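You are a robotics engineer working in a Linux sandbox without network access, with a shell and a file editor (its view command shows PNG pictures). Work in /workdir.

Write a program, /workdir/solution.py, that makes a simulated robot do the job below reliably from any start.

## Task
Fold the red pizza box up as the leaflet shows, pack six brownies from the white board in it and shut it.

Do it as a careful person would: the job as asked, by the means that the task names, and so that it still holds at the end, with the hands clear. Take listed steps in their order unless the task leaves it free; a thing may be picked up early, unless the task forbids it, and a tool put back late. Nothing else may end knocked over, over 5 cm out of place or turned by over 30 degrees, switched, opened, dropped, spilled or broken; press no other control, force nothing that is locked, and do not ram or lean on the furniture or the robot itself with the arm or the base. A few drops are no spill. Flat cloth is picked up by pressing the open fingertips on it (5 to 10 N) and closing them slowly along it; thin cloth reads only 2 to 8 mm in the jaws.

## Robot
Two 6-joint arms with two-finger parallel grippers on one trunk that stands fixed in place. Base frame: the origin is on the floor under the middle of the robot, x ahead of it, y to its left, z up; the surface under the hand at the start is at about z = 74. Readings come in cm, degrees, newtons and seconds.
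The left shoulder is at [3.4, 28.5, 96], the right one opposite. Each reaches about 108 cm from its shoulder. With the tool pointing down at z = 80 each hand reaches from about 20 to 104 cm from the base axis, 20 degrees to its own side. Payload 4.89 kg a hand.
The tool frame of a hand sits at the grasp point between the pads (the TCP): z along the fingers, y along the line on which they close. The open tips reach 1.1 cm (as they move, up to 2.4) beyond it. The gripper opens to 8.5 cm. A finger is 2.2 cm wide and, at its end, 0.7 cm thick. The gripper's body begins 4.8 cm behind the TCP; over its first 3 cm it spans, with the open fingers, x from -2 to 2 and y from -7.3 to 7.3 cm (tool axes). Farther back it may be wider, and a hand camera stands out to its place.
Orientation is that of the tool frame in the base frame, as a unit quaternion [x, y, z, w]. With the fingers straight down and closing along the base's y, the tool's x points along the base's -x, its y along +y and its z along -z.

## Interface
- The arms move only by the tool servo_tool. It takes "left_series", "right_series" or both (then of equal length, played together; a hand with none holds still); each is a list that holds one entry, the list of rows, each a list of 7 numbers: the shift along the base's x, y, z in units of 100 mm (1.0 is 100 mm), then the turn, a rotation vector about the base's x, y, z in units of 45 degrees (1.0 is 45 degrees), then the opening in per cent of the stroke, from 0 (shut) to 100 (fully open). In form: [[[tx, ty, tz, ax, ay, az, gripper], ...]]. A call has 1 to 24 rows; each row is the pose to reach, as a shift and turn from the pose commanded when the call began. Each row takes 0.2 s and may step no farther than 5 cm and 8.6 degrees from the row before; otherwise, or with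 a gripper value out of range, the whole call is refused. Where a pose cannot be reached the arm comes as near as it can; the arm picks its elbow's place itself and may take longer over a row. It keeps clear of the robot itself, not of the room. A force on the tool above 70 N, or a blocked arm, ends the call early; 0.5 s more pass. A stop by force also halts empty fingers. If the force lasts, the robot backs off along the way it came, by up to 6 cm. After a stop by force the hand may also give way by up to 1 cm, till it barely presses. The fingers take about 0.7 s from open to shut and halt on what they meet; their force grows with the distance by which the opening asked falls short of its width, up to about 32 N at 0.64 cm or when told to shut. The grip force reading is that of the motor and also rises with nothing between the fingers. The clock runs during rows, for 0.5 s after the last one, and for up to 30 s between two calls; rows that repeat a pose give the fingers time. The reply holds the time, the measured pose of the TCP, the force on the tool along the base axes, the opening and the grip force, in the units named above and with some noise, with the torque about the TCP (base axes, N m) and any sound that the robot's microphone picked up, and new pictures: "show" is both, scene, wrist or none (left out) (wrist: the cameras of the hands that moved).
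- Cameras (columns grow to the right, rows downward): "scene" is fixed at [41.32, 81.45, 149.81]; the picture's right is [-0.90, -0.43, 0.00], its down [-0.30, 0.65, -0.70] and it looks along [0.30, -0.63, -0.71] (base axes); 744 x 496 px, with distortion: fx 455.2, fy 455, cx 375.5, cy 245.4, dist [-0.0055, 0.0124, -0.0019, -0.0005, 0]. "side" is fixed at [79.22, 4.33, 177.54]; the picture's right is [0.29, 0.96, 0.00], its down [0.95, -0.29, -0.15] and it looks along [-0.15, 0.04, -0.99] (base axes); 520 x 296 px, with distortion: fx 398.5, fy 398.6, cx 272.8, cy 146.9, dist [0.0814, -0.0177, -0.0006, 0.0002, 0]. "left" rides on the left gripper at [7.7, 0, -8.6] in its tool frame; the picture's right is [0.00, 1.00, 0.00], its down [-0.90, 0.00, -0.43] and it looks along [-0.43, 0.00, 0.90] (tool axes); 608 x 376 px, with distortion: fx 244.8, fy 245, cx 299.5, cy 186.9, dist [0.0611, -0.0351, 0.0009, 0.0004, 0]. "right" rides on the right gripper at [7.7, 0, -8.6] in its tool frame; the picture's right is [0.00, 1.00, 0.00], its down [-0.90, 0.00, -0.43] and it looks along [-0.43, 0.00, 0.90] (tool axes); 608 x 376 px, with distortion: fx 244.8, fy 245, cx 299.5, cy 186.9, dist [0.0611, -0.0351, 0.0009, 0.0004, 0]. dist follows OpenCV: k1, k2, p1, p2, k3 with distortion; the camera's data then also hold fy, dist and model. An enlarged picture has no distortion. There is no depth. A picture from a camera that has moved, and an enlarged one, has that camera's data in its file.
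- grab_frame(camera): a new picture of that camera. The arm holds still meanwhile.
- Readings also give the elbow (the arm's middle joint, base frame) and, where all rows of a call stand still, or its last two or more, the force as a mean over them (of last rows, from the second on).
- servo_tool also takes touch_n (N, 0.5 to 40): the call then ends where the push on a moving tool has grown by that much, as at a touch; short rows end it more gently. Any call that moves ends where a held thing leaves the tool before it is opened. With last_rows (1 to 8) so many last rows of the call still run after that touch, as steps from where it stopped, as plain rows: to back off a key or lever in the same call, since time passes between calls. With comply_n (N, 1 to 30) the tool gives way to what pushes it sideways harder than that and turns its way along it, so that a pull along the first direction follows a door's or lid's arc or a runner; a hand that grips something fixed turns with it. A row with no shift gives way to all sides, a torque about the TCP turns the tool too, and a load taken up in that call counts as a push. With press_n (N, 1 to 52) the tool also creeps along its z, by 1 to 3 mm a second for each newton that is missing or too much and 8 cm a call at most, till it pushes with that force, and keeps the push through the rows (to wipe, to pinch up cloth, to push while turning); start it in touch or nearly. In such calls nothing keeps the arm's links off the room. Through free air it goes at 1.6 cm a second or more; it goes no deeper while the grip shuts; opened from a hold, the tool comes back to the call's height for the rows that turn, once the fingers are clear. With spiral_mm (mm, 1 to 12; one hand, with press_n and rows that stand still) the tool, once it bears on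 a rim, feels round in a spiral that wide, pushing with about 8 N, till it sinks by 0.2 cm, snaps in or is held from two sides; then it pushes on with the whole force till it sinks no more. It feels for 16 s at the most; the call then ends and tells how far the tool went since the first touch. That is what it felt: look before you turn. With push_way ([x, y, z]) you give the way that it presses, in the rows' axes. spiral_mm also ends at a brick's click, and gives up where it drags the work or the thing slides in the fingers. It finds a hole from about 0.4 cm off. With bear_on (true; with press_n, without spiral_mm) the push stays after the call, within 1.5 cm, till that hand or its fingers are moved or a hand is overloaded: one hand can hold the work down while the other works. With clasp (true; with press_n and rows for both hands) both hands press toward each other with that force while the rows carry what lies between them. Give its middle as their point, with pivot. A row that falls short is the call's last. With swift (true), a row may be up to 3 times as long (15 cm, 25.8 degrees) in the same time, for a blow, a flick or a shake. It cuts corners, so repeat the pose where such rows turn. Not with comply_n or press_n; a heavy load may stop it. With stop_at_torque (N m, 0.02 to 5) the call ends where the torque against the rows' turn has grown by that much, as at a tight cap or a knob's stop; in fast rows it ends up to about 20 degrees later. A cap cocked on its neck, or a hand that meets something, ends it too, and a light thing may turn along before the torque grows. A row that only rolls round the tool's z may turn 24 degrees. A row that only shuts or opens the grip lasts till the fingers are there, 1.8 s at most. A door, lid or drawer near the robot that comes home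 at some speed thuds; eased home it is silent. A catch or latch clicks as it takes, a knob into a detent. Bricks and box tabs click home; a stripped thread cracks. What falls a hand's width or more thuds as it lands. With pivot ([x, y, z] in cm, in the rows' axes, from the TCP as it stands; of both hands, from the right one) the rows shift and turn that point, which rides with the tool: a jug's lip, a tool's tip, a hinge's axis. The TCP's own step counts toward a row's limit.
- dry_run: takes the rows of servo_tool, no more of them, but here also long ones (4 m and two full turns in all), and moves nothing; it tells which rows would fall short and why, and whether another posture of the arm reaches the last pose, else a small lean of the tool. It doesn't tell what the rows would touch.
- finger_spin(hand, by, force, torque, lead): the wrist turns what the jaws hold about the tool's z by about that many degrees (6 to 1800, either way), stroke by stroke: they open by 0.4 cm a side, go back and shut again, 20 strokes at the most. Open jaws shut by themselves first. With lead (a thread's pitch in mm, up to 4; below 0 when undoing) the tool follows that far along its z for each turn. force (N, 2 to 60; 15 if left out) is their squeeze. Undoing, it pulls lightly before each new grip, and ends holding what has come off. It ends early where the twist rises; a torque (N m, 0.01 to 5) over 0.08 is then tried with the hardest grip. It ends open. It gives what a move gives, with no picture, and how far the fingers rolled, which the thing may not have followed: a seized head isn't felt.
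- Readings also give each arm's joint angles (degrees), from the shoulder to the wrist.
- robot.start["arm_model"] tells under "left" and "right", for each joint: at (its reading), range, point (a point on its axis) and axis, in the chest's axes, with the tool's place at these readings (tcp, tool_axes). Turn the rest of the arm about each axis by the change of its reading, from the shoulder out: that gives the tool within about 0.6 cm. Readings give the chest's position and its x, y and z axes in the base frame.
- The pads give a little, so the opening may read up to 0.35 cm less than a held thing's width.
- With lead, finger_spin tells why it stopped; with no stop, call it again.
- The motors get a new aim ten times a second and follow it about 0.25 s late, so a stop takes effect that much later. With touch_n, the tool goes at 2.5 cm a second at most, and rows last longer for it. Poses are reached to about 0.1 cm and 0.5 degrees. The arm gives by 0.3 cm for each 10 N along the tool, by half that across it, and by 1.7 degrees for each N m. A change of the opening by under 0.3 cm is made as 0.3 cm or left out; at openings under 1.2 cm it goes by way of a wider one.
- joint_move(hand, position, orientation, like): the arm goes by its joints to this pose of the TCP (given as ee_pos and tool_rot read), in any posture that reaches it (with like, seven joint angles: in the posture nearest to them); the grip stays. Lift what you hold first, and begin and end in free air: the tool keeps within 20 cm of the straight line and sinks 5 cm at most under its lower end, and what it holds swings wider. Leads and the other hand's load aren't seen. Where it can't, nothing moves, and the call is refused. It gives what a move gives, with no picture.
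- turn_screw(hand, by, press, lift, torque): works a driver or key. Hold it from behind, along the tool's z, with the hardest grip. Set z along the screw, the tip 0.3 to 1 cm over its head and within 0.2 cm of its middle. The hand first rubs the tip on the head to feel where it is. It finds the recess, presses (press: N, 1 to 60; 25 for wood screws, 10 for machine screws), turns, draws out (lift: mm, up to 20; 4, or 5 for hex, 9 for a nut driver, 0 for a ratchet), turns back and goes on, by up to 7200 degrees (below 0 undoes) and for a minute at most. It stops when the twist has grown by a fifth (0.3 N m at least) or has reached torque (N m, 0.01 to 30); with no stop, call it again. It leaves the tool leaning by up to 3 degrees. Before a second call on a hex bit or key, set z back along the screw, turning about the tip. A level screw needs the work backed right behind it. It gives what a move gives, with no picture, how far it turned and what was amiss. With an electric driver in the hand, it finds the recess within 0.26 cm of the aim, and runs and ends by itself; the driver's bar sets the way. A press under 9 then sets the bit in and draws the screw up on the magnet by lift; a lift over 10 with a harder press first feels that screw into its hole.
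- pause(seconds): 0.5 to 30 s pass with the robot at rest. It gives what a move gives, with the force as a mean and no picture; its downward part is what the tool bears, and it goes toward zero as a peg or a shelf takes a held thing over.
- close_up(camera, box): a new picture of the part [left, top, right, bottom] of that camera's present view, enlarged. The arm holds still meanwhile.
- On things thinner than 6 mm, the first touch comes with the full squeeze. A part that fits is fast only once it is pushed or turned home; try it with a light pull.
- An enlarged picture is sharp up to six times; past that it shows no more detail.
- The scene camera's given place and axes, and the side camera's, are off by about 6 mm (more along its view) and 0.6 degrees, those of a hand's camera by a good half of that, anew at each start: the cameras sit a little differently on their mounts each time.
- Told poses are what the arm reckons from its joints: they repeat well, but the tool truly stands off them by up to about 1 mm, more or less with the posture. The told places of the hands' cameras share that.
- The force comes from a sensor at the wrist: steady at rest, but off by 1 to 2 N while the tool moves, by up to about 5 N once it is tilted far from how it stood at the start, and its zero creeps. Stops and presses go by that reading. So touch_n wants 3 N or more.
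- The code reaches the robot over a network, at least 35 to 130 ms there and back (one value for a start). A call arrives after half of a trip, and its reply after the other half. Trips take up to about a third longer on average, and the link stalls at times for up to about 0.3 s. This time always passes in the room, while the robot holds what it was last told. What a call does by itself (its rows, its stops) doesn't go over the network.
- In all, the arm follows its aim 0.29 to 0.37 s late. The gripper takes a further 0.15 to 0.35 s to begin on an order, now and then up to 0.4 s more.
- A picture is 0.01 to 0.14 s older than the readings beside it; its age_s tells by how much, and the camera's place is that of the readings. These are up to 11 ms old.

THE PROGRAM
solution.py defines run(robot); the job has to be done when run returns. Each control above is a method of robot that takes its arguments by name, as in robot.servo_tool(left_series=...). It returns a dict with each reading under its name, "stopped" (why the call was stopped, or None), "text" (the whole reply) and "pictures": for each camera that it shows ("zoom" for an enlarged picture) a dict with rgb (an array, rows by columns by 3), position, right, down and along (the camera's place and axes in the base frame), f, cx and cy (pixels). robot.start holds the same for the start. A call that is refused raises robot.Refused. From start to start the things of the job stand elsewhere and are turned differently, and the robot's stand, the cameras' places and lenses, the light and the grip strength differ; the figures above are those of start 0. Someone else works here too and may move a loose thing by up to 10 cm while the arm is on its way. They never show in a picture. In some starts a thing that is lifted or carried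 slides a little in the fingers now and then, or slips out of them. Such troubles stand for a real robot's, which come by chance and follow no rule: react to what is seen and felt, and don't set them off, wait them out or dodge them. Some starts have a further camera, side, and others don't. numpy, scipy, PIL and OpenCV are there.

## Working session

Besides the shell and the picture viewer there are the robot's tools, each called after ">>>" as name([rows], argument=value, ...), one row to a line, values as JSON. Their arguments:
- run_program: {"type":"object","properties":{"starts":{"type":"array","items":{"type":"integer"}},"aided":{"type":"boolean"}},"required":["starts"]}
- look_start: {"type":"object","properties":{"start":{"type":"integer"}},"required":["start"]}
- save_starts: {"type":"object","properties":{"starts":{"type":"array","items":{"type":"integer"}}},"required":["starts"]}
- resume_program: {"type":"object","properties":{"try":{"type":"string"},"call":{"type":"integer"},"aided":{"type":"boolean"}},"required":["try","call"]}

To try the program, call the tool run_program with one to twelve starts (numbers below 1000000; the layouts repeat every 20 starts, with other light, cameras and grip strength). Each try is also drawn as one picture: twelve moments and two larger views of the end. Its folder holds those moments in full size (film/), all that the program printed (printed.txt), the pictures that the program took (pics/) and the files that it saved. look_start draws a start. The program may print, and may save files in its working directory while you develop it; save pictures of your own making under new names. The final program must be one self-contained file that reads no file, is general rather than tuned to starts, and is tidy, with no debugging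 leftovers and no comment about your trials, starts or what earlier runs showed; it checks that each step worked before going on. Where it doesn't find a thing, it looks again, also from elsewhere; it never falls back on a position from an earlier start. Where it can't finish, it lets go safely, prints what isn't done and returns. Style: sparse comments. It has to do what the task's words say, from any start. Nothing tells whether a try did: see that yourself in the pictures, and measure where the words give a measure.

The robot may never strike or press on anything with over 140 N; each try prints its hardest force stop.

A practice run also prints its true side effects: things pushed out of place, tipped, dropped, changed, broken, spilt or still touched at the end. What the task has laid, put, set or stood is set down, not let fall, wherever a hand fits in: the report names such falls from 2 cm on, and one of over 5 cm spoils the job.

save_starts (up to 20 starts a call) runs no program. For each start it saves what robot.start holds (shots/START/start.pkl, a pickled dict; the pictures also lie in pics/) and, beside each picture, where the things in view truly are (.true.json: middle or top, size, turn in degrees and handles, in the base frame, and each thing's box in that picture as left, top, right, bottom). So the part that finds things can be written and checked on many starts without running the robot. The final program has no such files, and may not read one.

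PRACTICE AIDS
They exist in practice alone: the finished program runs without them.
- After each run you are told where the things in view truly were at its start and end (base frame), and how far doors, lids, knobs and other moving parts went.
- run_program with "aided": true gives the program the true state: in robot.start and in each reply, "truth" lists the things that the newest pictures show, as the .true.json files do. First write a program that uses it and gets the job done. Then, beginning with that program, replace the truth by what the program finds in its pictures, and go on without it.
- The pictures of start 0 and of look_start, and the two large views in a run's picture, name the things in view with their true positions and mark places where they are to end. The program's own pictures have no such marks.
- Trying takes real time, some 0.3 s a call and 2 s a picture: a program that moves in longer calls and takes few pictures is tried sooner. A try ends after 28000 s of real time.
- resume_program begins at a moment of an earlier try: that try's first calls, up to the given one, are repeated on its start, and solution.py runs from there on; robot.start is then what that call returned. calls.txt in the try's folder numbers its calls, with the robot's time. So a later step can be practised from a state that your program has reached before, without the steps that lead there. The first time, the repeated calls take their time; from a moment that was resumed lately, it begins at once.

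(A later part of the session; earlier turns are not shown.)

```bash
cd /workdir && cat src/see.py
```

```text
TABLE = 74.0
SIDE_U, END_V, EAR_V, WALL = 9.65, 10.15, 9.82, 4.8
TOP_V, INNER_V, INNER = 14.95, 15.6, 4.75
LID_V, LID_LENGTH, WING_U, WING, FLAP = 14.95, 19.35, 9.25, 3.95, 4.0
BROWNIE, BROWNIE_TOP, BROWNIE_HEIGHT, NUT, BOARD = 4.5, 4.28, 2.5, 0.3, 1.0


def blank():
    """The flat box as convex panels: name, parent, a point of the crease, the way out from it, outline."""
    def across(half0, v0, half1, v1):
        return [(-half0, v0), (half0, v0), (half1, v1), (-half1, v1)]

    lid_end = LID_V + LID_LENGTH
    panels = [('floor', None, (0, 0), (1, 0), across(SIDE_U, -END_V, SIDE_U, END_V)),
              ('front', 'floor', (0, -END_V), (0, -1), across(9.8, -END_V, 9.8, -TOP_V)),
              ('top', 'front', (0, -TOP_V), (0, -1), across(9.35, -TOP_V, 9.35, -INNER_V)),
              ('inner', 'top', (0, -INNER_V), (0, -1), across(9.35, -INNER_V, 9.1, -INNER_V - INNER)),
              ('back', 'floor', (0, END_V), (0, 1), across(SIDE_U, END_V, SIDE_U, LID_V)),
              ('lid', 'back', (0, LID_V), (0, 1), across(WING_U, LID_V, WING_U, lid_end)),
              ('flap', 'lid', (0, lid_end), (0, 1), across(8.75, lid_end, 7.6, lid_end + FLAP))]
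    for side, s in (('near', -1), ('far', 1)):
        def mirrored(*points):
            return [(s * u, v) for u, v in points]

        rim = SIDE_U + WALL
        panels += [
            (f'{side} wall', 'floor', (s * SIDE_U, 0), (s, 0), mirrored((SIDE_U, -EAR_V), (rim, -EAR_V), (rim, EAR_V), (SIDE_U, EAR_V))),
            (f'{side} front ear', f'{side} wall', (0, -EAR_V), (0, -1), mirrored((9.95, -EAR_V), (14.3, -EAR_V), (14.3, -13.85), (13.3, -15.85), (9.95, -15.85))),
            (f'{side} back ear', f'{side} wall', (0, EAR_V), (0, 1), mirrored((9.95, EAR_V), (14.3, EAR_V), (14.3, 13.35), (13.3, 15.35), (9.95, 15.35))),
            (f'{side} wing', 'lid', (s * WING_U, 0), (s, 0), mirrored((WING_U, 15.5), (10.7, 16.2), (12, 17.7), (13.2, 20), (13.2, 32.1), (WING_U, 33.6))),
            (f'{side} tab', 'inner', (0, -20.35), (0, -1), mirrored((3.7, -20.35), (7, -20.35), (6.8, -20.65), (3.9, -20.65)))]
    return panels


class Panel:
    def __init__(self, name, parent, crease, out, outline, creases):
        self.name, self.parent, self.crease = name, parent, np.array([*crease, CARD / 2])
        self.axis = np.cross([*out, 0], Z)
        corners = np.array([(*c, 0) for c in outline], float)
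        planes, cut, points, tangents = [(0, 0, 1, CARD), (0, 0, -1, 0)], [False, False], [], []
        for a, b in zip(corners, np.roll(corners, -1, 0)):
            length = np.linalg.norm(b - a)
            normal = np.cross(b - a, Z) / length
            normal *= np.sign(normal @ (a - corners.mean(0)))
            planes.append((*normal, normal @ a))
            cut.append(not any(np.abs((np.array([a, b])[:, :2] - at) @ way).max() < 0.01 for at, way in creases))
            count = int(length / 0.9)
            for height in (0, CARD):
                points += [a + (b - a) * (k + 0.5) / count + height * Z for k in range(count)]
                tangents += [(b - a) / length] * count
        self.planes, self.cut = np.array(planes, float), np.array(cut)
        self.points, self.tangents = np.array(points), np.array(tangents)


PANELS = [Panel(*panel, [(np.array(p[2]), p[3]) for p in blank() if p[1] and panel[0] in p[:2]]) for panel in blank()]
CREASES = [panel.name for panel in PANELS[1:] if 'tab' not in panel.name]


def unfold(box, angles):
    """Each panel's rotation and offset from the flat blank to the room."""
    places = {}
    for panel in PANELS:
        if panel.parent is None:
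            places[panel.name] = np.column_stack([box.u, box.v, Z]), box.origin
            continue
        rotation, offset = places[panel.parent]
        fold = cv2.Rodrigues(panel.axis * np.radians(angles.get(panel.name, 0.0)))[0]
        places[panel.name] = rotation @ fold, offset + rotation @ (panel.crease - fold @ panel.crease)
    return places


def cast(places, eye, rays):
    """For each ray: how far away it meets the card, and whether that is a red face rather than a cut edge."""
    depth, red = np.full(len(rays), np.inf), np.zeros(len(rays), bool)
    for panel in PANELS:
        rotation, offset = places[panel.name]
        normals = panel.planes[:, :3] @ rotation.T
        slope = rays @ normals.T + 1e-9
        reach = (panel.planes[:, 3] + normals @ (offset - eye)) / slope
        entries = np.where(slope < 0, reach, -np.inf)
        entry = entries.max(1)
        hit = (entry > 0) & (entry < np.where(slope > 0, reach, np.inf).min(1)) & (entry < depth)
        depth[hit], red[hit] = entry[hit], ~panel.cut[entries[hit].argmax(1)]
    return depth, red


class View:
    """A hand camera's picture. `mount` is how the camera sits off its told place: shift (cm) and turn (degrees)."""

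    def __init__(self, hand, picture, mount):
        self.hand, self.picture = hand, picture
        self.rgb = cv2.GaussianBlur(picture['rgb'].astype(np.float32), (0, 0), 0.7)
        r, g, b = self.rgb.transpose(2, 0, 1)
        self.redness = r - 2 * g + b
        self.red = (self.redness > 14) & ((r + 8) * (b + 8) > 1.4 * (g + 8) ** 2)
        self.dark = (self.rgb.max(2) < 75) & ~self.red
        self.remount(mount)

    def remount(self, mount):
        axes = np.array([self.picture[key] for key in ('right', 'down', 'along')], float)
        self.eye = self.picture['position'] + mount[:3] @ axes
        self.axes = cv2.Rodrigues(np.radians(mount[3:]))[0] @ axes

    def project(self, points):
        picture, seen = self.picture, (points - self.eye) @ self.axes.T
        x, y = (seen[..., k] / np.maximum(seen[..., 2], 1e-3) for k in (0, 1))
        k1, k2, p1, p2, k3 = picture.get('dist', np.zeros(5))
        r2 = np.minimum(x * x + y * y, 2.4)
        gain = 1 + r2 * (k1 + r2 * (k2 + r2 * k3))
        x, y = x * gain + 2 * p1 * x * y + p2 * (r2 + 2 * x * x), y * gain + p1 * (r2 + 2 * y * y) + 2 * p2 * x * y
        return np.stack([picture['cx'] + picture['f'] * x, picture['cy'] + picture.get('fy', picture['f']) * y], -1)

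    def on_level(self, pixel, z):
        picture = self.picture
        lens = np.array([[picture['f'], 0, picture['cx']], [0, picture.get('fy', picture['f']), picture['cy']], [0, 0, 1]])
        plain = cv2.undistortPoints(np.array([[pixel]], float), lens, np.array(picture.get('dist', np.zeros(5)), float))
        ray = np.append(plain.ravel(), 1) @ self.axes
        return self.eye + ray * (z - self.eye[2]) / ray[2]

    def sample(self, image, pixels):
        """The image at these pixels (rows by columns by 2); not a number outside it."""
        pixels = np.clip(pixels, -9, 9999).astype(np.float32)
        return cv2.remap(image.astype(np.float32), pixels[..., 0], pixels[..., 1], cv2.INTER_LINEAR, borderValue=[np.nan] * 3)

    def outline(self, places, names):
        """The model's points where red should end: panel, flat point, pixel and the way out of the red."""
        chosen = [(k, panel) for k, panel in enumerate(PANELS) if panel.name in names]
        owner = np.concatenate([np.full(len(panel.points), k) for k, panel in chosen])
        flat = np.concatenate([panel.points for _, panel in chosen])
        points = placed(places, owner, flat)
        tangents = placed(places, owner, flat + np.concatenate([panel.tangents for _, panel in chosen])) - points
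        rays = points - self.eye
        step = np.cross(rays, tangents)
        step *= (np.linalg.norm(rays, axis=1) / np.linalg.norm(step, axis=1) / self.picture['f'])[:, None]
        (depth0, red0), (depth1, red1) = (cast(places, self.eye, rays + s * step) for s in (-0.4, 0.4))
        beyond0, beyond1 = (cast(places, self.eye, rays + s * step)[1] for s in (-1.8, 1.8))
        keep = (red0 != red1) & (red0 == beyond0) & (red1 == beyond1) & (np.abs(np.minimum(depth0, depth1) - 1) < 0.02)
        pixels = self.project(points)
        along = self.project(points + 0.05 * tangents) - pixels
        outward = along[:, ::-1] * [1, -1] / (np.linalg.norm(along, axis=1, keepdims=True) + 1e-9)
        outward *= (np.sign((outward * (self.project(points + step) - pixels)).sum(1)) * np.where(red0, 1, -1))[:, None]
        keep &= ((pixels > 4) & (pixels < np.array(self.red.shape[::-1]) - 5)).all(1)
        return owner[keep], flat[keep], pixels[keep], outward[keep]

    def red_ends(self, pixels, outward, span):
        """How far along each way the red really ends, within `span` pixels; not a number where it doesn't."""
        if not len(pixels):
            return np.zeros(0)
        ways = np.arange(-span - 2.5, span + 2.6, 0.5)
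        profile = self.sample(self.redness, pixels[:, None] + ways[:, None] * outward[:, None])
        inside, outside = profile[:, :-8], profile[:, 8:]
        drop = profile[:, 2:-6] - profile[:, 6:-2]
        ways, before, after, here = ways[5:-5], drop[:, :-2], drop[:, 2:], drop[:, 1:-1]
        ends = (here >= before) & (here > after) & (inside > 22)[:, 1:-1] & (outside < 0.65 * inside)[:, 1:-1]
        best = np.where(ends, np.abs(ways), np.inf).argmin(1)
        pick = np.arange(len(pixels)), best
        with np.errstate(all='ignore'):
            fine = 0.25 * (after[pick] - before[pick]) / (2 * here[pick] - before[pick] - after[pick])
        return np.where(ends.any(1), ways[best] + fine, np.nan)


def placed(places, owner, flat):
    rotations, offsets = (np.array([places[panel.name][k] for panel in PANELS]) for k in (0, 1))
    return np.einsum('nij,nj->ni', rotations[owner], flat) + offsets[owner]


def family(crease):
    """A crease's panel and all that hang on it."""
    return [crease] + [name for panel in PANELS if panel.parent == crease for name in family(panel.name)]


Match = namedtuple('Match', 'agreeing expected box angles mounts doubt')


def fit(views, box, angles, names=(), hands=(), ignored=(), spans=(14, 7, 3.5, 2)):
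    """Moves the box, the named creases and these hands' camera mounts till the outline lies on that of the red."""
    start = np.array([*box.origin[:2], box.yaw, *(angles[name] for name in names), *np.zeros(6 * len(hands))])
    spread = np.array([3, 3, 10, *[8] * len(names), *[0.4, 0.4, 0.4, 0.5, 0.5, 0.5] * len(hands)])
    panels = [panel.name for panel in PANELS if panel.name not in ignored]

    def state(x):
        moved = dict(zip(hands, x[3 + len(names):].reshape(-1, 6)))
        for view in views if moved else ():
            view.remount(moved[view.hand])
        return Frame(*x[:3], TABLE), {**angles, **dict(zip(names, x[3:]))}, moved

    def misses(x):
        places = unfold(*state(x)[:2])
        return np.concatenate([((view.project(placed(places, owner, flat)) - ends) * outward).sum(1)
                               for view, (owner, flat, ends, outward) in zip(views, matches)])

    x = start.copy()
    for span in spans:
        places, matches, expected = unfold(*state(x)[:2]), [], 0
        for view in views:
            owner, flat, pixels, outward = view.outline(places, panels)
            way = view.red_ends(pixels, outward, span)
            found = np.isfinite(way)
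            matches.append((owner[found], flat[found], (pixels + way[:, None] * outward)[found], outward[found]))
            expected += len(owner)
        miss = misses(x)
        slopes = np.column_stack([(misses(x + 0.01 * step) - miss) / 0.01 for step in np.eye(len(x))])
        change = np.zeros(len(x))
        for scale in np.geomspace(span, max(span / 6, 0.5), 6):
            weights = 0.3 / (scale ** 2 + (miss + slopes @ change) ** 2)
            firmness = slopes.T @ (slopes * weights[:, None]) + np.diag(spread ** -2.0)
            change = -np.linalg.solve(firmness, slopes.T @ (weights * miss) + (x - start) / spread ** 2)
        x = x + change
    doubt = np.sqrt(np.diag(np.linalg.inv(firmness))[:3]) @ [1, 1, 0.25]
    return Match((np.abs(misses(x)) < 1.3).sum(), expected, *state(x), doubt)


def table_grid(centre, half, pitch):
    ticks = np.arange(-half, half + pitch / 2, pitch)
    return np.stack([*np.meshgrid(centre[0] + ticks, centre[1] + ticks, indexing='ij'), np.full((len(ticks),) * 2, TABLE + CARD)], -1)


def search(view, box, angles, reach, turns):
    """The place within `reach` of the expected one where the box's silhouette best covers the red."""
    pitch, half = 0.6, 48
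    grid = table_grid(box.origin, half, pitch)
    covered = np.isfinite(cast(unfold(box, angles), view.eye, grid.reshape(-1, 3) - view.eye)[0])
    shape = covered.reshape(grid.shape[:2]).astype(np.float32)
    shape = 2 * shape - cv2.dilate(shape, np.ones((9, 9), np.uint8))
    wide = table_grid(box.origin, half + reach, pitch)
    seen = np.nan_to_num(view.sample(np.where(view.red, 1, np.where(view.dark, 0, -1)), view.project(wide)))
    best = []
    for yaw in turns:
        turned = cv2.warpAffine(shape, cv2.getRotationMatrix2D(((len(shape) - 1) / 2,) * 2, float(yaw), 1), shape.shape)
        _, score, _, (column, row) = cv2.minMaxLoc(cv2.matchTemplate(seen, turned, cv2.TM_CCORR))
        best.append((score, *(box.origin[:2] + np.array([row, column]) * pitch - reach), box.yaw + yaw))
    return Frame(*max(best)[1:], TABLE)


def scan(view, box, angles, crease):
    """The angle at which a crease's panels best match the picture."""
    def score(angle):
        _, _, pixels, outward = view.outline(unfold(box, {**angles, crease: angle}), family(crease))
        way = view.red_ends(pixels, outward, 3)
        return np.where(np.isfinite(way), np.exp(-way ** 2 / 4), -0.3).sum()

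    return float(max(range(0, 121, 4), key=score))


def table_edge(views):
    """The x at which the grey floor gives way to the wooden top, or None."""
    xs, rise = np.arange(15, 70, 0.25), 0
    for view in views:
        ys = view.eye[1] + np.arange(-24, 24, 0.5)
        pixels = view.project(np.stack([*np.meshgrid(xs, ys, indexing='ij'), np.full((len(xs), len(ys)), TABLE)], -1))
        r, _, b = view.sample(np.where((view.red | view.dark)[..., None], np.nan, view.rgb), pixels).transpose(2, 0, 1)
        warmth = (r - b) / (r + b + 20)
        rise = rise + np.nansum(np.clip((warmth[4:] - warmth[:-4]) / 0.08, -1, 1), 1)
    rise = np.convolve(rise, [0.25, 0.5, 0.25], 'same')
    return xs[2 + rise.argmax()] if rise.max() > 60 else None


Brownie = namedtuple('Brownie', 'score foot yaw')


def nuts(view, centre, half, level):
    """Pixels of the nuts on those brownies that stand at about this level."""
    pitch = 0.15
    grid = table_grid(centre, half, pitch)
    grid[..., 2] = level + BROWNIE_HEIGHT + NUT
    pixels = view.project(grid)
    rgb = np.nan_to_num(view.sample(view.rgb, pixels), nan=255)
    middle, patch = cv2.GaussianBlur(rgb, (0, 0), 0.22 / pitch), cv2.GaussianBlur(rgb, (0, 0), 0.2 / pitch)
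    ring = np.array([np.roll(patch, np.rint(1.35 / pitch * np.array([cosd(a), sind(a)])).astype(int), (0, 1)) for a in range(0, 360, 30)])
    contrast = (middle[..., :2].sum(-1) + 10) / (ring[..., :2].sum(-1).max(0) + 10)
    (r, g, b), crust = middle.transpose(2, 0, 1), np.median(ring, 0)
    found = (contrast > 1.12) & (r + g > 2.2 * b) & (r > 0.9 * g) & (g > 0.65 * r) & (crust[..., 0] > crust[..., 1]) & (crust[..., 1] > 0.5 * crust[..., 0])
    count, labels = cv2.connectedComponents(found.astype(np.uint8))
    return [np.average(pixels[labels == k], 0, contrast[labels == k] - 1.1) for k in range(1, count)]


def brownie_at(view, nut, level, below, above):
    """Fits a square top round a nut; its size tells the height of the foot, within so much of a level."""
    pitch, top = 0.05, view.on_level(nut, level + BROWNIE_HEIGHT)
    height = view.eye[2] - top[2]
    yaws, ways = np.arange(-45, 45, 1.5), np.arange(1.1, 3.6, pitch)
    outs = np.array([turn(Z, yaw).apply([X, Y, -X, -Y]) for yaw in yaws])[:, :, None, None]
    points = top + outs * ways[:, None, None] + np.cross(Z, outs) * np.linspace(-1.5, 1.5, 11)[:, None]
    shade = view.sample(np.log(view.rgb + 25), view.project(points).reshape(len(yaws) * 4, -1, 2)).reshape(points.shape)
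    gap = max(2, round(1.2 * height / view.picture['f'] / pitch))
    unlike = np.linalg.norm(shade - np.nanmedian(shade[:, :, :10], (0, 1, 2, 3)), axis=-1)
    unlike = unlike ** 2 / (unlike ** 2 + 0.4 ** 2)
    step = np.nan_to_num(unlike[:, :, 2 * gap:] - unlike[:, :, :-2 * gap]).mean(-1)
    ways, best = ways[gap:-gap], []
    for total in range(2 * len(ways) - 1):
        size = 2 * ways[0] + total * pitch
        rise = height * (1 - BROWNIE_TOP / size)
        slack = height * pitch / size
        if -below - slack <= rise <= above + slack:
            first = np.arange(max(0, total - len(ways) + 1), min(len(ways), total + 1))
            pairs = step[:, :2][..., first] + step[:, 2:][..., total - first]
            k = pairs.max(-1).sum(-1).argmax()
            middle = top + (ways[first[pairs[k].argmax(-1)]] - size / 2) @ outs[k, :2, 0, 0]
            foot = middle + (view.eye - middle) * rise / height - BROWNIE_HEIGHT * Z
            best.append((pairs[k].max(-1).sum() / 4, total, foot, yaws[k]))
    score, _, foot, yaw = max(best)
    return Brownie(score, foot, yaw)


def brownies(view, centre, half, level, below=0.0, above=0.0):
    """The brownies seen within `half` of a point, the clearest first."""
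    found = []
    candidates = [brownie_at(view, nut, level, below, above) for nut in nuts(view, centre, half, level)]
    for brownie in sorted(candidates, key=lambda b: -b.score):
        if brownie.score > 0.3 and all(np.linalg.norm((brownie.foot - other.foot)[:2]) > 3 for other in found):
            found.append(brownie)
    return found
```

```bash
cd /workdir && sed -n 225,372p src/fold.py
```

```text
    def lift_edge(self, hand, hinge, out, closing, length, push):
        """Pushes on a flat flap's cut edge and carries it up by friction. Returns where the hinge is felt to be."""
        arms, side, angle = self.arms, -PAD * np.sign(closing @ out), 32

        def beside(height):
            return pose(hinge + out * (length + 1.1) + (height - CARD / 2) * Z, upright(closing, out, -3), side=side)

        self.approach(hand, beside(0.8))
        arms.move(hand, beside(0.0), step=0.25, touch_n=3)
        self.log('table', hand)
        press = dict(press_n=push, push_way=[float(c) for c in -out])
        for way in (0.8, 0.2, 0.0, 0.0):
            arms.play({hand: [arms.shifted(hand, -way * min(k / 3, 1) * out) for k in range(1, 7)]}, **press)
            self.log('edge', hand)
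            if arms.force(hand) @ out > 0.85 * push:
                break
        else:
            raise Failed('no edge to push on')
        start = arms.tip(hand, side) + arms.aim[hand][0] - arms.measured(hand)[0]
        rows = [pose(start + length * sind(a) * Z - out * length * (1 - cosd(a)),
                     upright(closing, out, np.interp(a, [0, 10, angle], [-3, 0, LEAN])), side=side)
                for a in (0.7, 1.5, 3, 5, 7.5, 10, 13, 16, 20, 24, 28, angle)]
        arms.play({hand: rows}, **press)
        self.log('risen', hand)
        tip = arms.tip(hand, side)
        height = min(tip[2] - hinge[2] + CARD / 2 * cosd(angle), length)
        felt = (tip - hinge) @ out - np.sqrt(length ** 2 - height ** 2)
        note('felt', felt)
        if abs(felt) > 2.0 or arms.force(hand) @ out < 0.3 * push:
            raise Failed('the edge slipped off the finger')
        return hinge + felt * out

    def crease(self, hand, hinge, out, closing, length, push):
        """Carries a flat flap upright by its edge and lets it spring half way back. Returns the felt hinge."""
        hinge = self.lift_edge(hand, hinge, out, closing, length, push)

        def on_edge(a, extra):
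            r = length + extra
            point = hinge + (r * cosd(a) + CARD / 2 * sind(a) - 0.4) * out + (r * sind(a) - CARD / 2 * cosd(a)) * Z
            return pose(point, upright(closing, out, LEAN), side=-PAD * np.sign(closing @ out))

        self.arms.move(hand, *[on_edge(a, -0.25) for a in (42, 52, 62, 72, 82, 82)], on_edge(68, 0.6), on_edge(45, 1.3), on_edge(35, 2.0))
        return hinge

    def fold_flap(self, crease, hinge, out, closing, length, push, peak, seconds):
        """Bends a flap well past its mark with the back of a left finger, since it springs back."""
        arms, side = self.arms, -PAD * np.sign(closing @ out)
        if self.angles[crease] < 22:
            hinge = self.crease('left', hinge, out, closing, length, push)
            poses = []
        else:
            poses = [pose(hinge + (length + 1.5) * out + 7 * Z, upright(closing, out, LEAN), side=side)]
            self.approach('left', poses[0])
        poses.append(pose(hinge + (length + 0.9) * out + 0.6 * Z, upright(closing, out, LEAN), side=side))
        for a in np.linspace(36, peak, int(peak / 10)):
            lean = np.interp(a, [135, 170], [LEAN, 2])
            x, z = finger_on_flap(a, length, length - 1.2, lean)
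            poses.append(pose(hinge + x * out + z * Z, upright(closing, out, lean), side=side))
        arms.move('left', *poses)
        self.log('peak', 'left')
        arms.wait(seconds)
        arms.move('left', arms.shifted('left', (6.5 - arms.tip('left')[2] + hinge[2]) * Z), step=1.0)

    def fold_wall(self, sign):
        def work(_):
            box = self.box
            self.fold_flap(name, box.at(sign * SIDE_U, 1.0, CARD / 2), sign * box.u, box.u, WALL, 20, 133, 5)

        name = f'{SIDES[sign]} wall'
        self.fold(name, 66, OVER_BACK._replace(u=6 * sign), work)

    def fold_walls(self):
        self.hold('right', -3.5, 42, 30, OVER_BACK)
        self.fold_wall(-1)
        # square to the table and near its edge, there is room for a hand on every side
        self.shift_box('left', Frame(self.edge + 13.3, self.board_reach + 25.2, 0, TABLE), OVER_BACK)
        if not self.holder:
            self.hold('right', -3.5, 42, 30, OVER_BACK)
        self.fold_wall(1)

    def fold_ear(self, su, sv, spot, peak, seconds, enough):
        """Sweeps the shut fingertips round the crease of the ear at this corner."""
        def work(attempt):
            box, path = self.box, []
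            for a in (-28, *np.linspace(0, peak + 4 * attempt, 11)):
                u = SIDE_U + np.interp(a, [0, 60], [1.0, 0.4]) - 3.8 * sind(a) + 1.45 * cosd(a)
                v = EAR_V + 3.8 * cosd(a) + 1.45 * sind(a)
                path.append(pose(box.at(su * u, sv * v, 2.4), self.stance(spot)[1]))
            self.approach(spot.hand, path[0])
            self.arms.move(spot.hand, *path[1:], *path[-1:] * (5 * seconds))
            self.log('ear', spot.hand)
            self.arms.move(spot.hand, path[-3], (path[-3][0] + 4.6 * Z, *path[-3][1:]))

        self.fold(f"{SIDES[su]} {'back' if sv > 0 else 'front'} ear", enough, spot, work)

    def fold_ears(self):
        for su in (1, -1):
            self.fold_ear(su, 1, OVER_BACK, 168, 3, 87)
        self.lift_off('right')
        self.approach('right', self.stance(OVER_FRONT))
        self.hold('left', 6.5, 36, 20, OVER_FRONT)
        for su in (1, -1):
            self.fold_ear(su, -1, OVER_FRONT, 140, 2, 64)

    def curl_inner_wall(self, _):
        box, length = self.box, 5.1
        self.crease('right', box.at(0, -TOP_V - 0.3, CARD / 2), -box.v, box.v, length, 20)
        self.angles['top'] = 6.0

    def lift_front_wall(self, _):
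        """Pinches the curled inner wall and swings the front wall up by it."""
        arms, box, out = self.arms, self.box, -self.box.v
        hinge = box.at(0, -END_V, CARD / 2)

        def outer_finger(outward, up, opening):
            return pose(hinge + outward * out + up * Z, upright(box.v, out, LEAN), opening, -opening / 2)

        def pinching(wall, opening=0.0):
            inner = 75 + 0.28 * wall
            x, z = np.array([WALL, 0.65, 2.2]) @ [(cosd(a), sind(a)) for a in (wall, (wall + inner) / 2, inner)]
            return pose(hinge + x * out + (z - 0.3 * sind(wall)) * Z, upright(box.v, out, 90 - inner), opening)

        self.approach('right', outer_finger(10.8, 1.2, 6.0), 9)
        arms.move('right', outer_finger(8.5, 1.4, 6.0), outer_finger(7.2, 1.8, 4.5), outer_finger(6.5, 2.2, 2.5), pinching(0, 1.0), pinching(0))
        arms.grip('right', 0)
        self.log('pinched', 'right')
        arms.move('right', *map(pinching, np.linspace(0, 92, 13)))
        self.log('front up', 'right')
        p, q, opening = pinching(92, 3.0)
        arms.move('right', *[(p, q, opening)] * 3, (p + 4 * Z, q, opening))

    def raise_front(self):
        self.fold('inner', 18, OVER_FRONT, self.curl_inner_wall)
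        self.fold('front', 32, OVER_FRONT, self.lift_front_wall)

    def roll_inner_wall(self):
        """Rolls the inner wall over the ears, from hand to hand, and presses its tabs into the floor."""
        arms, box, out = self.arms, self.box, -self.box.v
        hinge = box.at(0, -END_V, CARD / 2)
        q = {'right': upright(-box.u, out, 30), 'left': upright(box.u, out, -30)}

        def finger(hand, u, outward, up):
            return pose(hinge + u * box.u + outward * out + up * Z, q[hand])

        def rolling(hand, a, radius, gap=0.0, eased=0.0):
            normal, width = np.array([cosd(a), sind(a)]), np.array([cosd(30), sind(30) * (1 if hand == 'left' else -1)])
            knee = np.array([eased - 0.65 * sind(a / 2), WALL + 0.65 * cosd(a / 2)])
            point = knee + radius * np.array([-sind(a), cosd(a)]) + (CARD / 2 + gap + 1.1 * abs(width @ normal)) * normal
```

```bash
cd /workdir && ls runs/ | tail -20; for s in 14 0 1; do echo == $s; cut -c1-190 runs/038_start$s/log.txt | head -60; done
```

```text
033_start111
033_start31
033_start51
033_start71
033_start91
034_start1
034_start11
034_start31
034_start4
034_start51
034_start7
035_start0
036_start7
037_start7
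038_start0
038_start1
038_start11
038_start13
038_start14
038_start18
== 14
3 look#1 l [46.37 22.98] 10.7 q=237/237=1.00 d=0.04 err=[ 0.27 -0.02] 0.7 
    survey 29.75 [ 45.79 -14.43  74.88] -1.57
6 look#3 l [46.55 22.97] 10.7 q=265/267=0.99 d=0.04 err=[ 0.45 -0.03] 0.7 
8 look#5 l [46.46 22.89] 10.6 q=217/230=0.94 d=0.04 err=[ 0.36 -0.11] 0.6 
10 look#7 l [46.3  22.87] 10.6 q=168/187=0.90 d=0.06 err=[ 0.2  -0.13] 0.6 
10 look#7 l [46.09 23.  ] 9.8 q=1134/1219=0.93 d=0.04 err=[-0.01  0.  ] -0.2 
14 look#9 l [46.18 23.02] 9.8 q=141/163=0.87 d=0.07 err=[0.08 0.02] -0.2 
19 bear r tip=[-0.07 -3.47  0.77] F=[-1.6  5.8 43. ] op=3.25 gf=4.6 oF=[1. 0. 0.] 
19 look#10 l [46.13 23.03] 9.8 q=132/163=0.81 d=0.07 err=[-0.07  0.03] -0.2 
24 table l tip=[-16.22   1.03   0.01] F=[ 0.6 -0.7  0.7] op=0.0 gf=23.2 oF=[-2.  6. 43.] 
26 edge l tip=[-14.4    1.07   0.02] F=[-18.3   2.8   5.4] op=0.0 gf=23.3 oF=[ 3.  2. 41.] 
29 risen l tip=[-9.98  0.95  2.37] F=[0.5 0.3 0.7] op=0.0 gf=23.5 oF=[ 3.  2. 41.] 
    felt -4.41
  !! near wall: the edge slipped off the finger
32 look#11 l [46.65 22.97] 8.9 q=146/181=0.81 d=0.07 err=[-0.05  0.07] -0.1 NW=0/1
36 table l tip=[-16.22   0.96  -0.  ] F=[0.3 0.1 0.9] op=0.0 gf=21.5 oF=[ 3.  2. 41.] 
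  !! near wall: stopped in row 5 (right hand): the force on the tool passed its limit at 70 N (the readings are from after the stop); the commanded pose is now the measured one
41 look#12 l [47.2  23.05] 7.7 q=151/184=0.82 d=0.07 err=[-0.    0.05] -0.3 NW=1/0
45 bear r tip=[-0.74 -3.55  0.76] F=[-2.   7.2 41.2] op=3.31 gf=7.5 oF=[ 0. -1.  0.] 
49 table l tip=[-16.31   1.03   0.04] F=[0.6 0.2 0.7] op=0.0 gf=18.3 oF=[-3.  7. 41.] 
51 edge l tip=[-13.27   0.99   0.31] F=[-3.4  0.2  7.3] op=0.0 gf=17.7 oF=[-2.  7. 41.] 
53 edge l tip=[-11.65   1.02   0.27] F=[-3.   0.   6.5] op=0.0 gf=19.0 oF=[-2.  7. 41.] 
55 edge l tip=[-10.21   0.99   0.3 ] F=[-3.1 -0.3  6.6] op=0.0 gf=18.1 oF=[-2.  7. 41.] 
57 edge l tip=[-8.75  1.03  0.27] F=[-3.8 -1.   6.8] op=0.0 gf=18.1 oF=[-2.  6. 41.] 
  !! near wall: no edge to push on
60 look#13 l [47.2 23. ] 7.7 q=142/176=0.81 d=0.07 err=[-0.   0.1] -0.3 NW=-0/0
64 table l tip=[-16.18   0.95   0.04] F=[ 0.4 -0.4  0.8] op=0.0 gf=22.2 oF=[-2.  6. 41.] 
66 edge l tip=[-14.26   1.07   0.02] F=[-16.    1.3   4.2] op=0.0 gf=21.9 oF=[ 3.  2. 40.] 
68 edge l tip=[-14.2    1.1    0.02] F=[-19.6   1.3   5.1] op=0.0 gf=22.1 oF=[ 4.  2. 40.] 
71 risen l tip=[-13.14   1.13   2.32] F=[-18.8   1.8   5. ] op=0.0 gf=21.4 oF=[ 6. -0. 41.] 
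    felt -1.29
77 peak l tip=[-6.8   0.95  2.67] F=[-5.2  0.7  2. ] op=0.0 gf=22.0 oF=[ 5. -0. 42.] 
86 look#14 l [48.08 22.91] 5.9 q=112/143=0.78 d=0.08 err=[-0.02  0.11] -0.1 NW=78/77
92 wall held l tip=[-10.02   4.     2.37] F=[0.3 0.2 0.6] op=0.32 gf=24.1 oF=[ 5. -1. 42.] 
    SHORT left 96.8 [ 0.6  -0.31  0.  ] [32.66 27.62 78.74]
102 look#15 l [43.79 23.4 ] 0.5 q=135/152=0.89 d=0.08 err=[-0.01  0.1 ] -0.5 
104 look#16 l [43.78 23.35] 0.5 q=135/153=0.88 d=0.07 err=[-0.02  0.05] -0.5 
109 bear r tip=[-0.07 -3.46  0.78] F=[-1.2  9.  42.7] op=3.19 gf=4.4 oF=[ 1. -0.  0.] 
109 look#17 l [43.76 23.37] 0.5 q=123/152=0.81 d=0.08 err=[-0.04  0.07] -0.5 
113 table l tip=[16.2   1.01  0.11] F=[ 0.3 -0.5  1. ] op=0.0 gf=22.4 oF=[-1.  9. 42.] 
115 edge l tip=[13.41  1.01  0.29] F=[4.3 0.3 3.4] op=0.0 gf=22.1 oF=[-1.  8. 42.] 
117 edge l tip=[11.99  0.99  0.3 ] F=[4.1 0.4 4.1] op=0.0 gf=21.8 oF=[-2.  8. 43.] 
119 edge l tip=[10.63  0.96  0.28] F=[ 3.8 -1.2  5.3] op=0.0 gf=22.1 oF=[-1.  8. 43.] 
120 edge l tip=[9.12 0.99 0.29] F=[ 3.3 -0.6  3.9] op=0.0 gf=21.5 oF=[-1.  8. 43.] 
  !! far wall: no edge to push on
125 look#18 l [43.75 23.46] 0.6 q=143/178=0.80 d=0.08 err=[-0.05  0.26] -0.4 FW=0/0
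129 table l tip=[16.24  0.99  0.04] F=[1.1 0.4 0.1] op=0.0 gf=20.7 oF=[-2.  7. 43.] 
131 edge l tip=[13.83  0.97  0.26] F=[4.  0.4 4.5] op=0.0 gf=21.1 oF=[-2.  7. 43.] 
133 edge l tip=[12.43  0.99  0.27] F=[4.1 0.4 5.3] op=0.0 gf=20.8 oF=[-2.  7. 43.] 
135 edge l tip=[11.02  1.    0.29] F=[4.3 0.1 5.1] op=0.0 gf=21.2 oF=[-2.  7. 43.] 
137 edge l tip=[9.67 0.99 0.3 ] F=[ 4.6 -0.2  5.5] op=0.0 gf=21.4 oF=[-2.  6. 42.] 
  !! far wall: no edge to push on
140 look#19 l [43.77 23.37] 0.7 q=143/176=0.81 d=0.08 err=[-0.03  0.17] -0.3 FW=-0/0
144 table l tip=[16.17  0.95  0.07] F=[0.5 0.3 0.8] op=0.0 gf=18.5 oF=[-2.  6. 43.] 
146 edge l tip=[13.64  0.94  0.28] F=[ 3.6 -0.8  4.5] op=0.0 gf=18.7 oF=[-2.  6. 43.] 
148 edge l tip=[12.19  0.96  0.3 ] F=[4.1 0.5 5.1] op=0.0 gf=18.8 oF=[-2.  6. 43.] 
150 edge l tip=[10.84  0.95  0.29] F=[3.5 0.6 5. ] op=0.0 gf=18.4 oF=[-2.  5. 42.] 
152 edge l tip=[9.39 0.98 0.29] F=[ 3.4 -0.4  5.3] op=0.0 gf=18.5 oF=[-2.  6. 43.] 
  !! far wall: no edge to push on
155 look#20 l [43.71 23.31] 0.7 q=148/182=0.81 d=0.08 err=[-0.09  0.11] -0.3 FW=1/0
== 0
3 look#1 l [67.07 21.13] -17.3 q=142/194=0.73 d=0.08 err=[-0.03 -0.17] -0.3 
    survey 47.25 [ 65.29 -16.05  75.03] -5.5
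6 look#3 l [66.92 21.37] -17.0 q=163/210=0.78 d=0.08 err=[-0.18  0.07] 0.0 
8 look#5 l [66.79 21.32] -17.2 q=199/270=0.74 d=0.05 err=[-0.31  0.02] -0.2 
11 look#7 l [66.86 21.36] -17.1 q=93/207=0.45 d=0.10 err=[-0.24  0.06] -0.1 
14 look#9 l [66.88 21.3 ] -17.0 q=165/214=0.77 d=0.08 err=[-0.22  0.  ] 0.0 
14 look#9 l [67.15 21.32] -16.8 q=1282/1385=0.93 d=0.10 err=[0.05 0.02] 0.2 
21 look#11 l [67.09 21.31] -16.9 q=150/162=0.93 d=0.06 err=[-0.01  0.01] 0.1 
28 bear r tip=[-0.11 -3.54  0.55] F=[-2.2  3.3 40.9] op=3.12 gf=6.6 oF=[-0.  1.  0.] 
28 look#12 l [67.1  21.29] -16.8 q=137/162=0.85 d=0.07 err=[-0.   -0.01] 0.2 
33 table l tip=[-16.25   0.99   0.06] F=[-0.   0.8  0.4] op=0.0 gf=26.2 oF=[-4.  1. 42.] 
35 edge l tip=[-14.53   1.04   0.02] F=[-17.5   1.6   2.8] op=0.0 gf=26.5 oF=[ 0.  0. 41.] 
38 risen l tip=[-13.48   1.04   2.36] F=[-16.7   5.4   4.7] op=0.0 gf=26.0 oF=[ 3. -1. 41.] 
    felt -0.92
44 peak l tip=[-7.15  0.94  2.78] F=[-5.1 -0.1  2.6] op=0.0 gf=25.8 oF=[ 3. -1. 41.] 
53 look#13 l [67.61 21.02] -17.7 q=106/141=0.75 d=0.08 err=[0.01 0.02] 0.3 NW=77/77
59 wall held l tip=[-10.02   4.     2.41] F=[-2.   0.2  1.4] op=0.29 gf=26.7 oF=[ 2. -1. 41.] 
69 look#14 l [60.62 19.67] -0.5 q=131/150=0.87 d=0.07 err=[-0.08 -0.03] 0.5 
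71 look#15 l [60.63 19.69] -0.5 q=137/150=0.91 d=0.07 err=[-0.07 -0.01] 0.5 
76 bear r tip=[-0.03 -3.5   0.6 ] F=[-1.9  5.4 42.6] op=3.08 gf=6.0 oF=[-0.  1. -1.] 
76 look#16 l [60.65 19.62] -0.5 q=122/150=0.81 d=0.07 err=[-0.05 -0.08] 0.5 
81 table l tip=[16.25  1.05  0.1 ] F=[0.9 0.9 0.6] op=0.0 gf=25.6 oF=[-2.  5. 43.] 
83 edge l tip=[13.45  1.03  0.3 ] F=[2.5 0.3 3.8] op=0.0 gf=25.8 oF=[-2.  5. 43.] 
85 edge l tip=[11.84  1.07  0.3 ] F=[2.  1.2 3.8] op=0.0 gf=26.4 oF=[-2.  5. 42.] 
87 edge l tip=[10.26  1.03  0.26] F=[1.7 0.5 4.5] op=0.0 gf=25.5 oF=[-2.  5. 43.] 
89 edge l tip=[8.52 1.04 0.28] F=[2.4 0.2 4.5] op=0.0 gf=25.4 oF=[-2.  5. 43.] 
  !! far wall: no edge to push on
92 look#17 l [60.7  19.61] -0.4 q=139/172=0.81 d=0.08 err=[-0.   -0.09] -0.4 FW=-1/0
97 table l tip=[16.29  0.96  0.08] F=[0.3 0.8 1. ] op=0.0 gf=25.8 oF=[-2.  4. 43.] 
  !! far wall: stopped in row 5 (right hand): the force on the tool passed its limit at 70 N (the readings are from after the stop); the commanded pose is now the measured one
101 look#18 l [60.51 19.59] -0.1 q=149/181=0.82 d=0.07 err=[ 0.01 -0.01] -0.1 FW=1/-0
106 bear r tip=[-0.11 -3.47  0.61] F=[-2.2  4.6 42.2] op=3.12 gf=7.1 oF=[ 0.  1. -1.] 
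111 table l tip=[16.15  0.98  0.09] F=[0.4 1.1 0.9] op=0.0 gf=23.6 oF=[-5.  3. 43.] 
113 edge l tip=[12.84  1.    0.28] F=[2.8 1.1 4.9] op=0.0 gf=23.4 oF=[-5.  3. 43.] 
115 edge l tip=[11.17  1.01  0.28] F=[2.1 0.4 3. ] op=0.0 gf=23.1 oF=[-5.  3. 43.] 
117 edge l tip=[9.46 0.99 0.28] F=[2.2 1.2 3.4] op=0.0 gf=23.3 oF=[-5.  3. 43.] 
119 edge l tip=[7.81 1.01 0.3 ] F=[2.2 0.6 3.2] op=0.0 gf=23.5 oF=[-5.  2. 43.] 
  !! far wall: no edge to push on
122 look#19 l [60.56 19.53] -0.0 q=140/174=0.80 d=0.08 err=[-0.04 -0.07] -0.0 FW=0/0
127 table l tip=[16.19  0.99 -0.  ] F=[-0.5  0.7  2. ] op=0.0 gf=17.3 oF=[-5.  2. 43.] stopped in row 4 (left hand): the force on the tool changed 
129 edge l tip=[14.73  1.09  0.18] F=[19.2  1.3  0.5] op=0.0 gf=17.6 oF=[-7.  1. 44.] 
132 risen l tip=[13.68  1.11  2.75] F=[14.5  3.6  3.2] op=0.0 gf=18.0 oF=[-7.  1. 44.] 
    felt -0.46
138 peak l tip=[7.71 1.04 2.76] F=[ 5.2  0.5 -0.1] op=0.0 gf=17.4 oF=[-7.  1. 43.] 
147 look#20 l [60.42 19.49] 0.3 q=107/143=0.75 d=0.09 err=[-0.08 -0.01] 0.3 FW=76/76
157 ear l tip=[7.84 6.44 2.28] F=[0.2 1.  0.5] op=0.0 gf=25.2 oF=[-6.  1. 43.] 
160 look#21 l [60.45 19.5 ] 0.2 q=137/155=0.88 d=0.08 err=[-0.05  0.  ] 0.2 FBE=92/92
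169 ear l tip=[-7.79  6.4   2.32] F=[0.5 1.  0.1] op=0.0 gf=25.7 oF=[-5.  1. 43.] 
172 look#22 l [60.49 19.49] 0.3 q=151/172=0.88 d=0.08 err=[-0.01 -0.01] 0.3 NBE=92/92
180 look#23 r [60.54 19.4 ] 0.3 q=114/127=0.90 d=0.05 err=[ 0.04 -0.1 ] 0.3 
186 bear l tip=[-0.14  6.44  0.59] F=[-0.2 -6.7 37.3] op=3.19 gf=6.9 oF=[-0.  0. -1.] 
186 look#24 r [60.52 19.38] 0.3 q=109/128=0.85 d=0.06 err=[ 0.02 -0.12] 0.3 
194 ear r tip=[ 6.48 -7.86  2.37] F=[-0.6 -1.3  0.3] op=0.0 gf=24.2 oF=[-0. -5. 38.] 
198 look#25 r [60.57 19.47] 0.2 q=114/131=0.87 d=0.06 err=[ 0.07 -0.03] 0.2 FFE=76/76
205 ear r tip=[-6.44 -7.84  2.36] F=[ 0.1 -1.2  0.2] op=0.0 gf=25.2 oF=[-1. -4. 37.] 
208 look#26 r [60.53 19.47] 0.2 q=130/149=0.87 d=0.06 err=[ 0.03 -0.03] 0.2 NFE=74/74
211 table r tip=[  0.03 -22.13   0.04] F=[-0.3 -0.4  0. ] op=0.0 gf=25.8 oF=[-1. -4. 38.] 
213 edge r tip=[  0.06 -19.13   0.16] F=[-0.  -3.2  4.2] op=0.0 gf=25.5 oF=[-0. -4. 37.] 
215 edge r tip=[  0.07 -17.49   0.19] F=[ 0.2 -2.4  3.5] op=0.0 gf=25.7 oF=[-0. -3. 37.] 
217 edge r tip=[  0.09 -16.03   0.16] F=[-0.5 -2.6  3.5] op=0.0 gf=26.0 oF=[-1. -4. 37.] 
== 1
4 look#1 l [56.22 30.44] -3.0 q=222/249=0.89 d=0.07 err=[-0.28  0.04] -0.0 
    survey 39.5 None None
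7 look#3 l [56.26 30.47] -3.1 q=242/246=0.98 d=0.05 err=[-0.24  0.07] -0.1 
    survey 39.5 [60.88 -8.56 74.88] 1.56
10 look#5 l [56.36 30.56] -3.0 q=254/270=0.94 d=0.05 err=[-0.14  0.16] -0.0 
12 look#7 l [56.51 30.58] -3.0 q=218/256=0.85 d=0.05 err=[0.01 0.18] 0.0 
16 look#9 l [56.67 30.64] -3.1 q=160/195=0.82 d=0.06 err=[0.17 0.24] -0.1 
16 look#9 l [56.51 30.4 ] -3.3 q=1249/1314=0.95 d=0.04 err=[0.01 0.  ] -0.3 
20 look#11 l [56.52 30.37] -3.3 q=139/162=0.86 d=0.07 err=[ 0.02 -0.03] -0.3 
26 bear r tip=[-0.   -3.52  0.78] F=[-0.6  1.2 42.5] op=3.12 gf=5.2 oF=[0. 0. 0.] 
26 look#12 l [56.53 30.35] -3.3 q=125/162=0.77 d=0.07 err=[ 0.03 -0.05] -0.3 
31 table l tip=[-16.29   1.09   0.07] F=[ 0.  -0.5  1.2] op=0.0 gf=15.6 oF=[-1.  1. 43.] 
33 edge l tip=[-13.33   1.1    0.27] F=[-4.9  0.7  8.1] op=0.0 gf=17.6 oF=[-1.  2. 42.] 
35 edge l tip=[-11.94   1.06   0.25] F=[-5.4  0.1  8.5] op=0.0 gf=16.9 oF=[-1.  1. 42.] 
37 edge l tip=[-10.59   1.07   0.25] F=[-5.3 -0.   9.1] op=0.0 gf=16.8 oF=[-1.  2. 42.] 
39 edge l tip=[-9.28  1.07  0.25] F=[-5.5 -0.1  8.3] op=0.0 gf=17.0 oF=[-1.  1. 42.] 
  !! near wall: no edge to push on
42 look#13 l [56.54 30.37] -3.3 q=144/182=0.79 d=0.07 err=[ 0.04 -0.03] -0.3 NW=2/0
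46 table l tip=[-16.21   1.01   0.07] F=[-0.3 -0.5  0.6] op=0.0 gf=22.2 oF=[-2.  1. 43.] 
48 edge l tip=[-13.53   0.97   0.27] F=[-5.3 -0.6  8.9] op=0.0 gf=17.3 oF=[-1.  1. 42.] 
50 edge l tip=[-12.1    0.92   0.27] F=[-5.3 -0.   9.7] op=0.0 gf=17.0 oF=[-1.  1. 42.] 
52 edge l tip=[-10.77   0.9    0.25] F=[-5.3 -0.3  8.5] op=0.0 gf=17.1 oF=[-1.  1. 42.] 
54 edge l tip=[-9.4   0.93  0.26] F=[-4.5 -1.   8.5] op=0.0 gf=21.8 oF=[-1.  1. 42.] 
  !! near wall: no edge to push on
57 look#14 l [56.52 30.38] -3.3 q=140/178=0.79 d=0.07 err=[ 0.02 -0.02] -0.3 NW=1/0
62 table l tip=[-16.17   0.97   0.06] F=[ 0.1 -0.3  0.8] op=0.0 gf=14.6 oF=[-2.  1. 42.] 
64 edge l tip=[-13.38   0.99   0.27] F=[-4.8 -0.3  8.6] op=0.0 gf=17.1 oF=[-1.  1. 42.] 
66 edge l tip=[-11.9    0.95   0.29] F=[-5.1 -0.4  8.9] op=0.0 gf=16.7 oF=[-1.  1. 42.] 
68 edge l tip=[-10.57   0.94   0.25] F=[-5.4 -0.3  9.3] op=0.0 gf=17.8 oF=[-1.  1. 42.] 
70 edge l tip=[-9.21  0.97  0.27] F=[-5.3 -1.   9.1] op=0.0 gf=17.2 oF=[-1.  1. 43.] 
  !! near wall: no edge to push on
73 look#15 l [56.57 30.36] -3.2 q=139/178=0.78 d=0.07 err=[-0.03 -0.04] -0.2 NW=1/0
77 table l tip=[-16.17   1.02   0.03] F=[ 0.3 -0.1  0.9] op=0.0 gf=21.5 oF=[-1.  1. 42.] 
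  !! near wall: stopped in row 5 (right hand): the force on the tool passed its limit at 70 N (the readings are from after the stop); the commanded pose is now the measured one
82 look#16 l [57.27 30.22] -4.4 q=159/198=0.80 d=0.07 err=[-0.03 -0.08] -0.4 NW=3/0
  !! Stopped: the crease "near wall" would not fold. Not done: side walls, ears, front wall, inner wall and tabs, wings and flap of the lid, back wall, packing six brownies, shutting the lid
    [1] end: front=0 top=-0 NW=0 NBE=1 inner=-0 FW=0 back=0 NFE=1 ([57.3, 30.3, 74.1], -4.0, 0)
```

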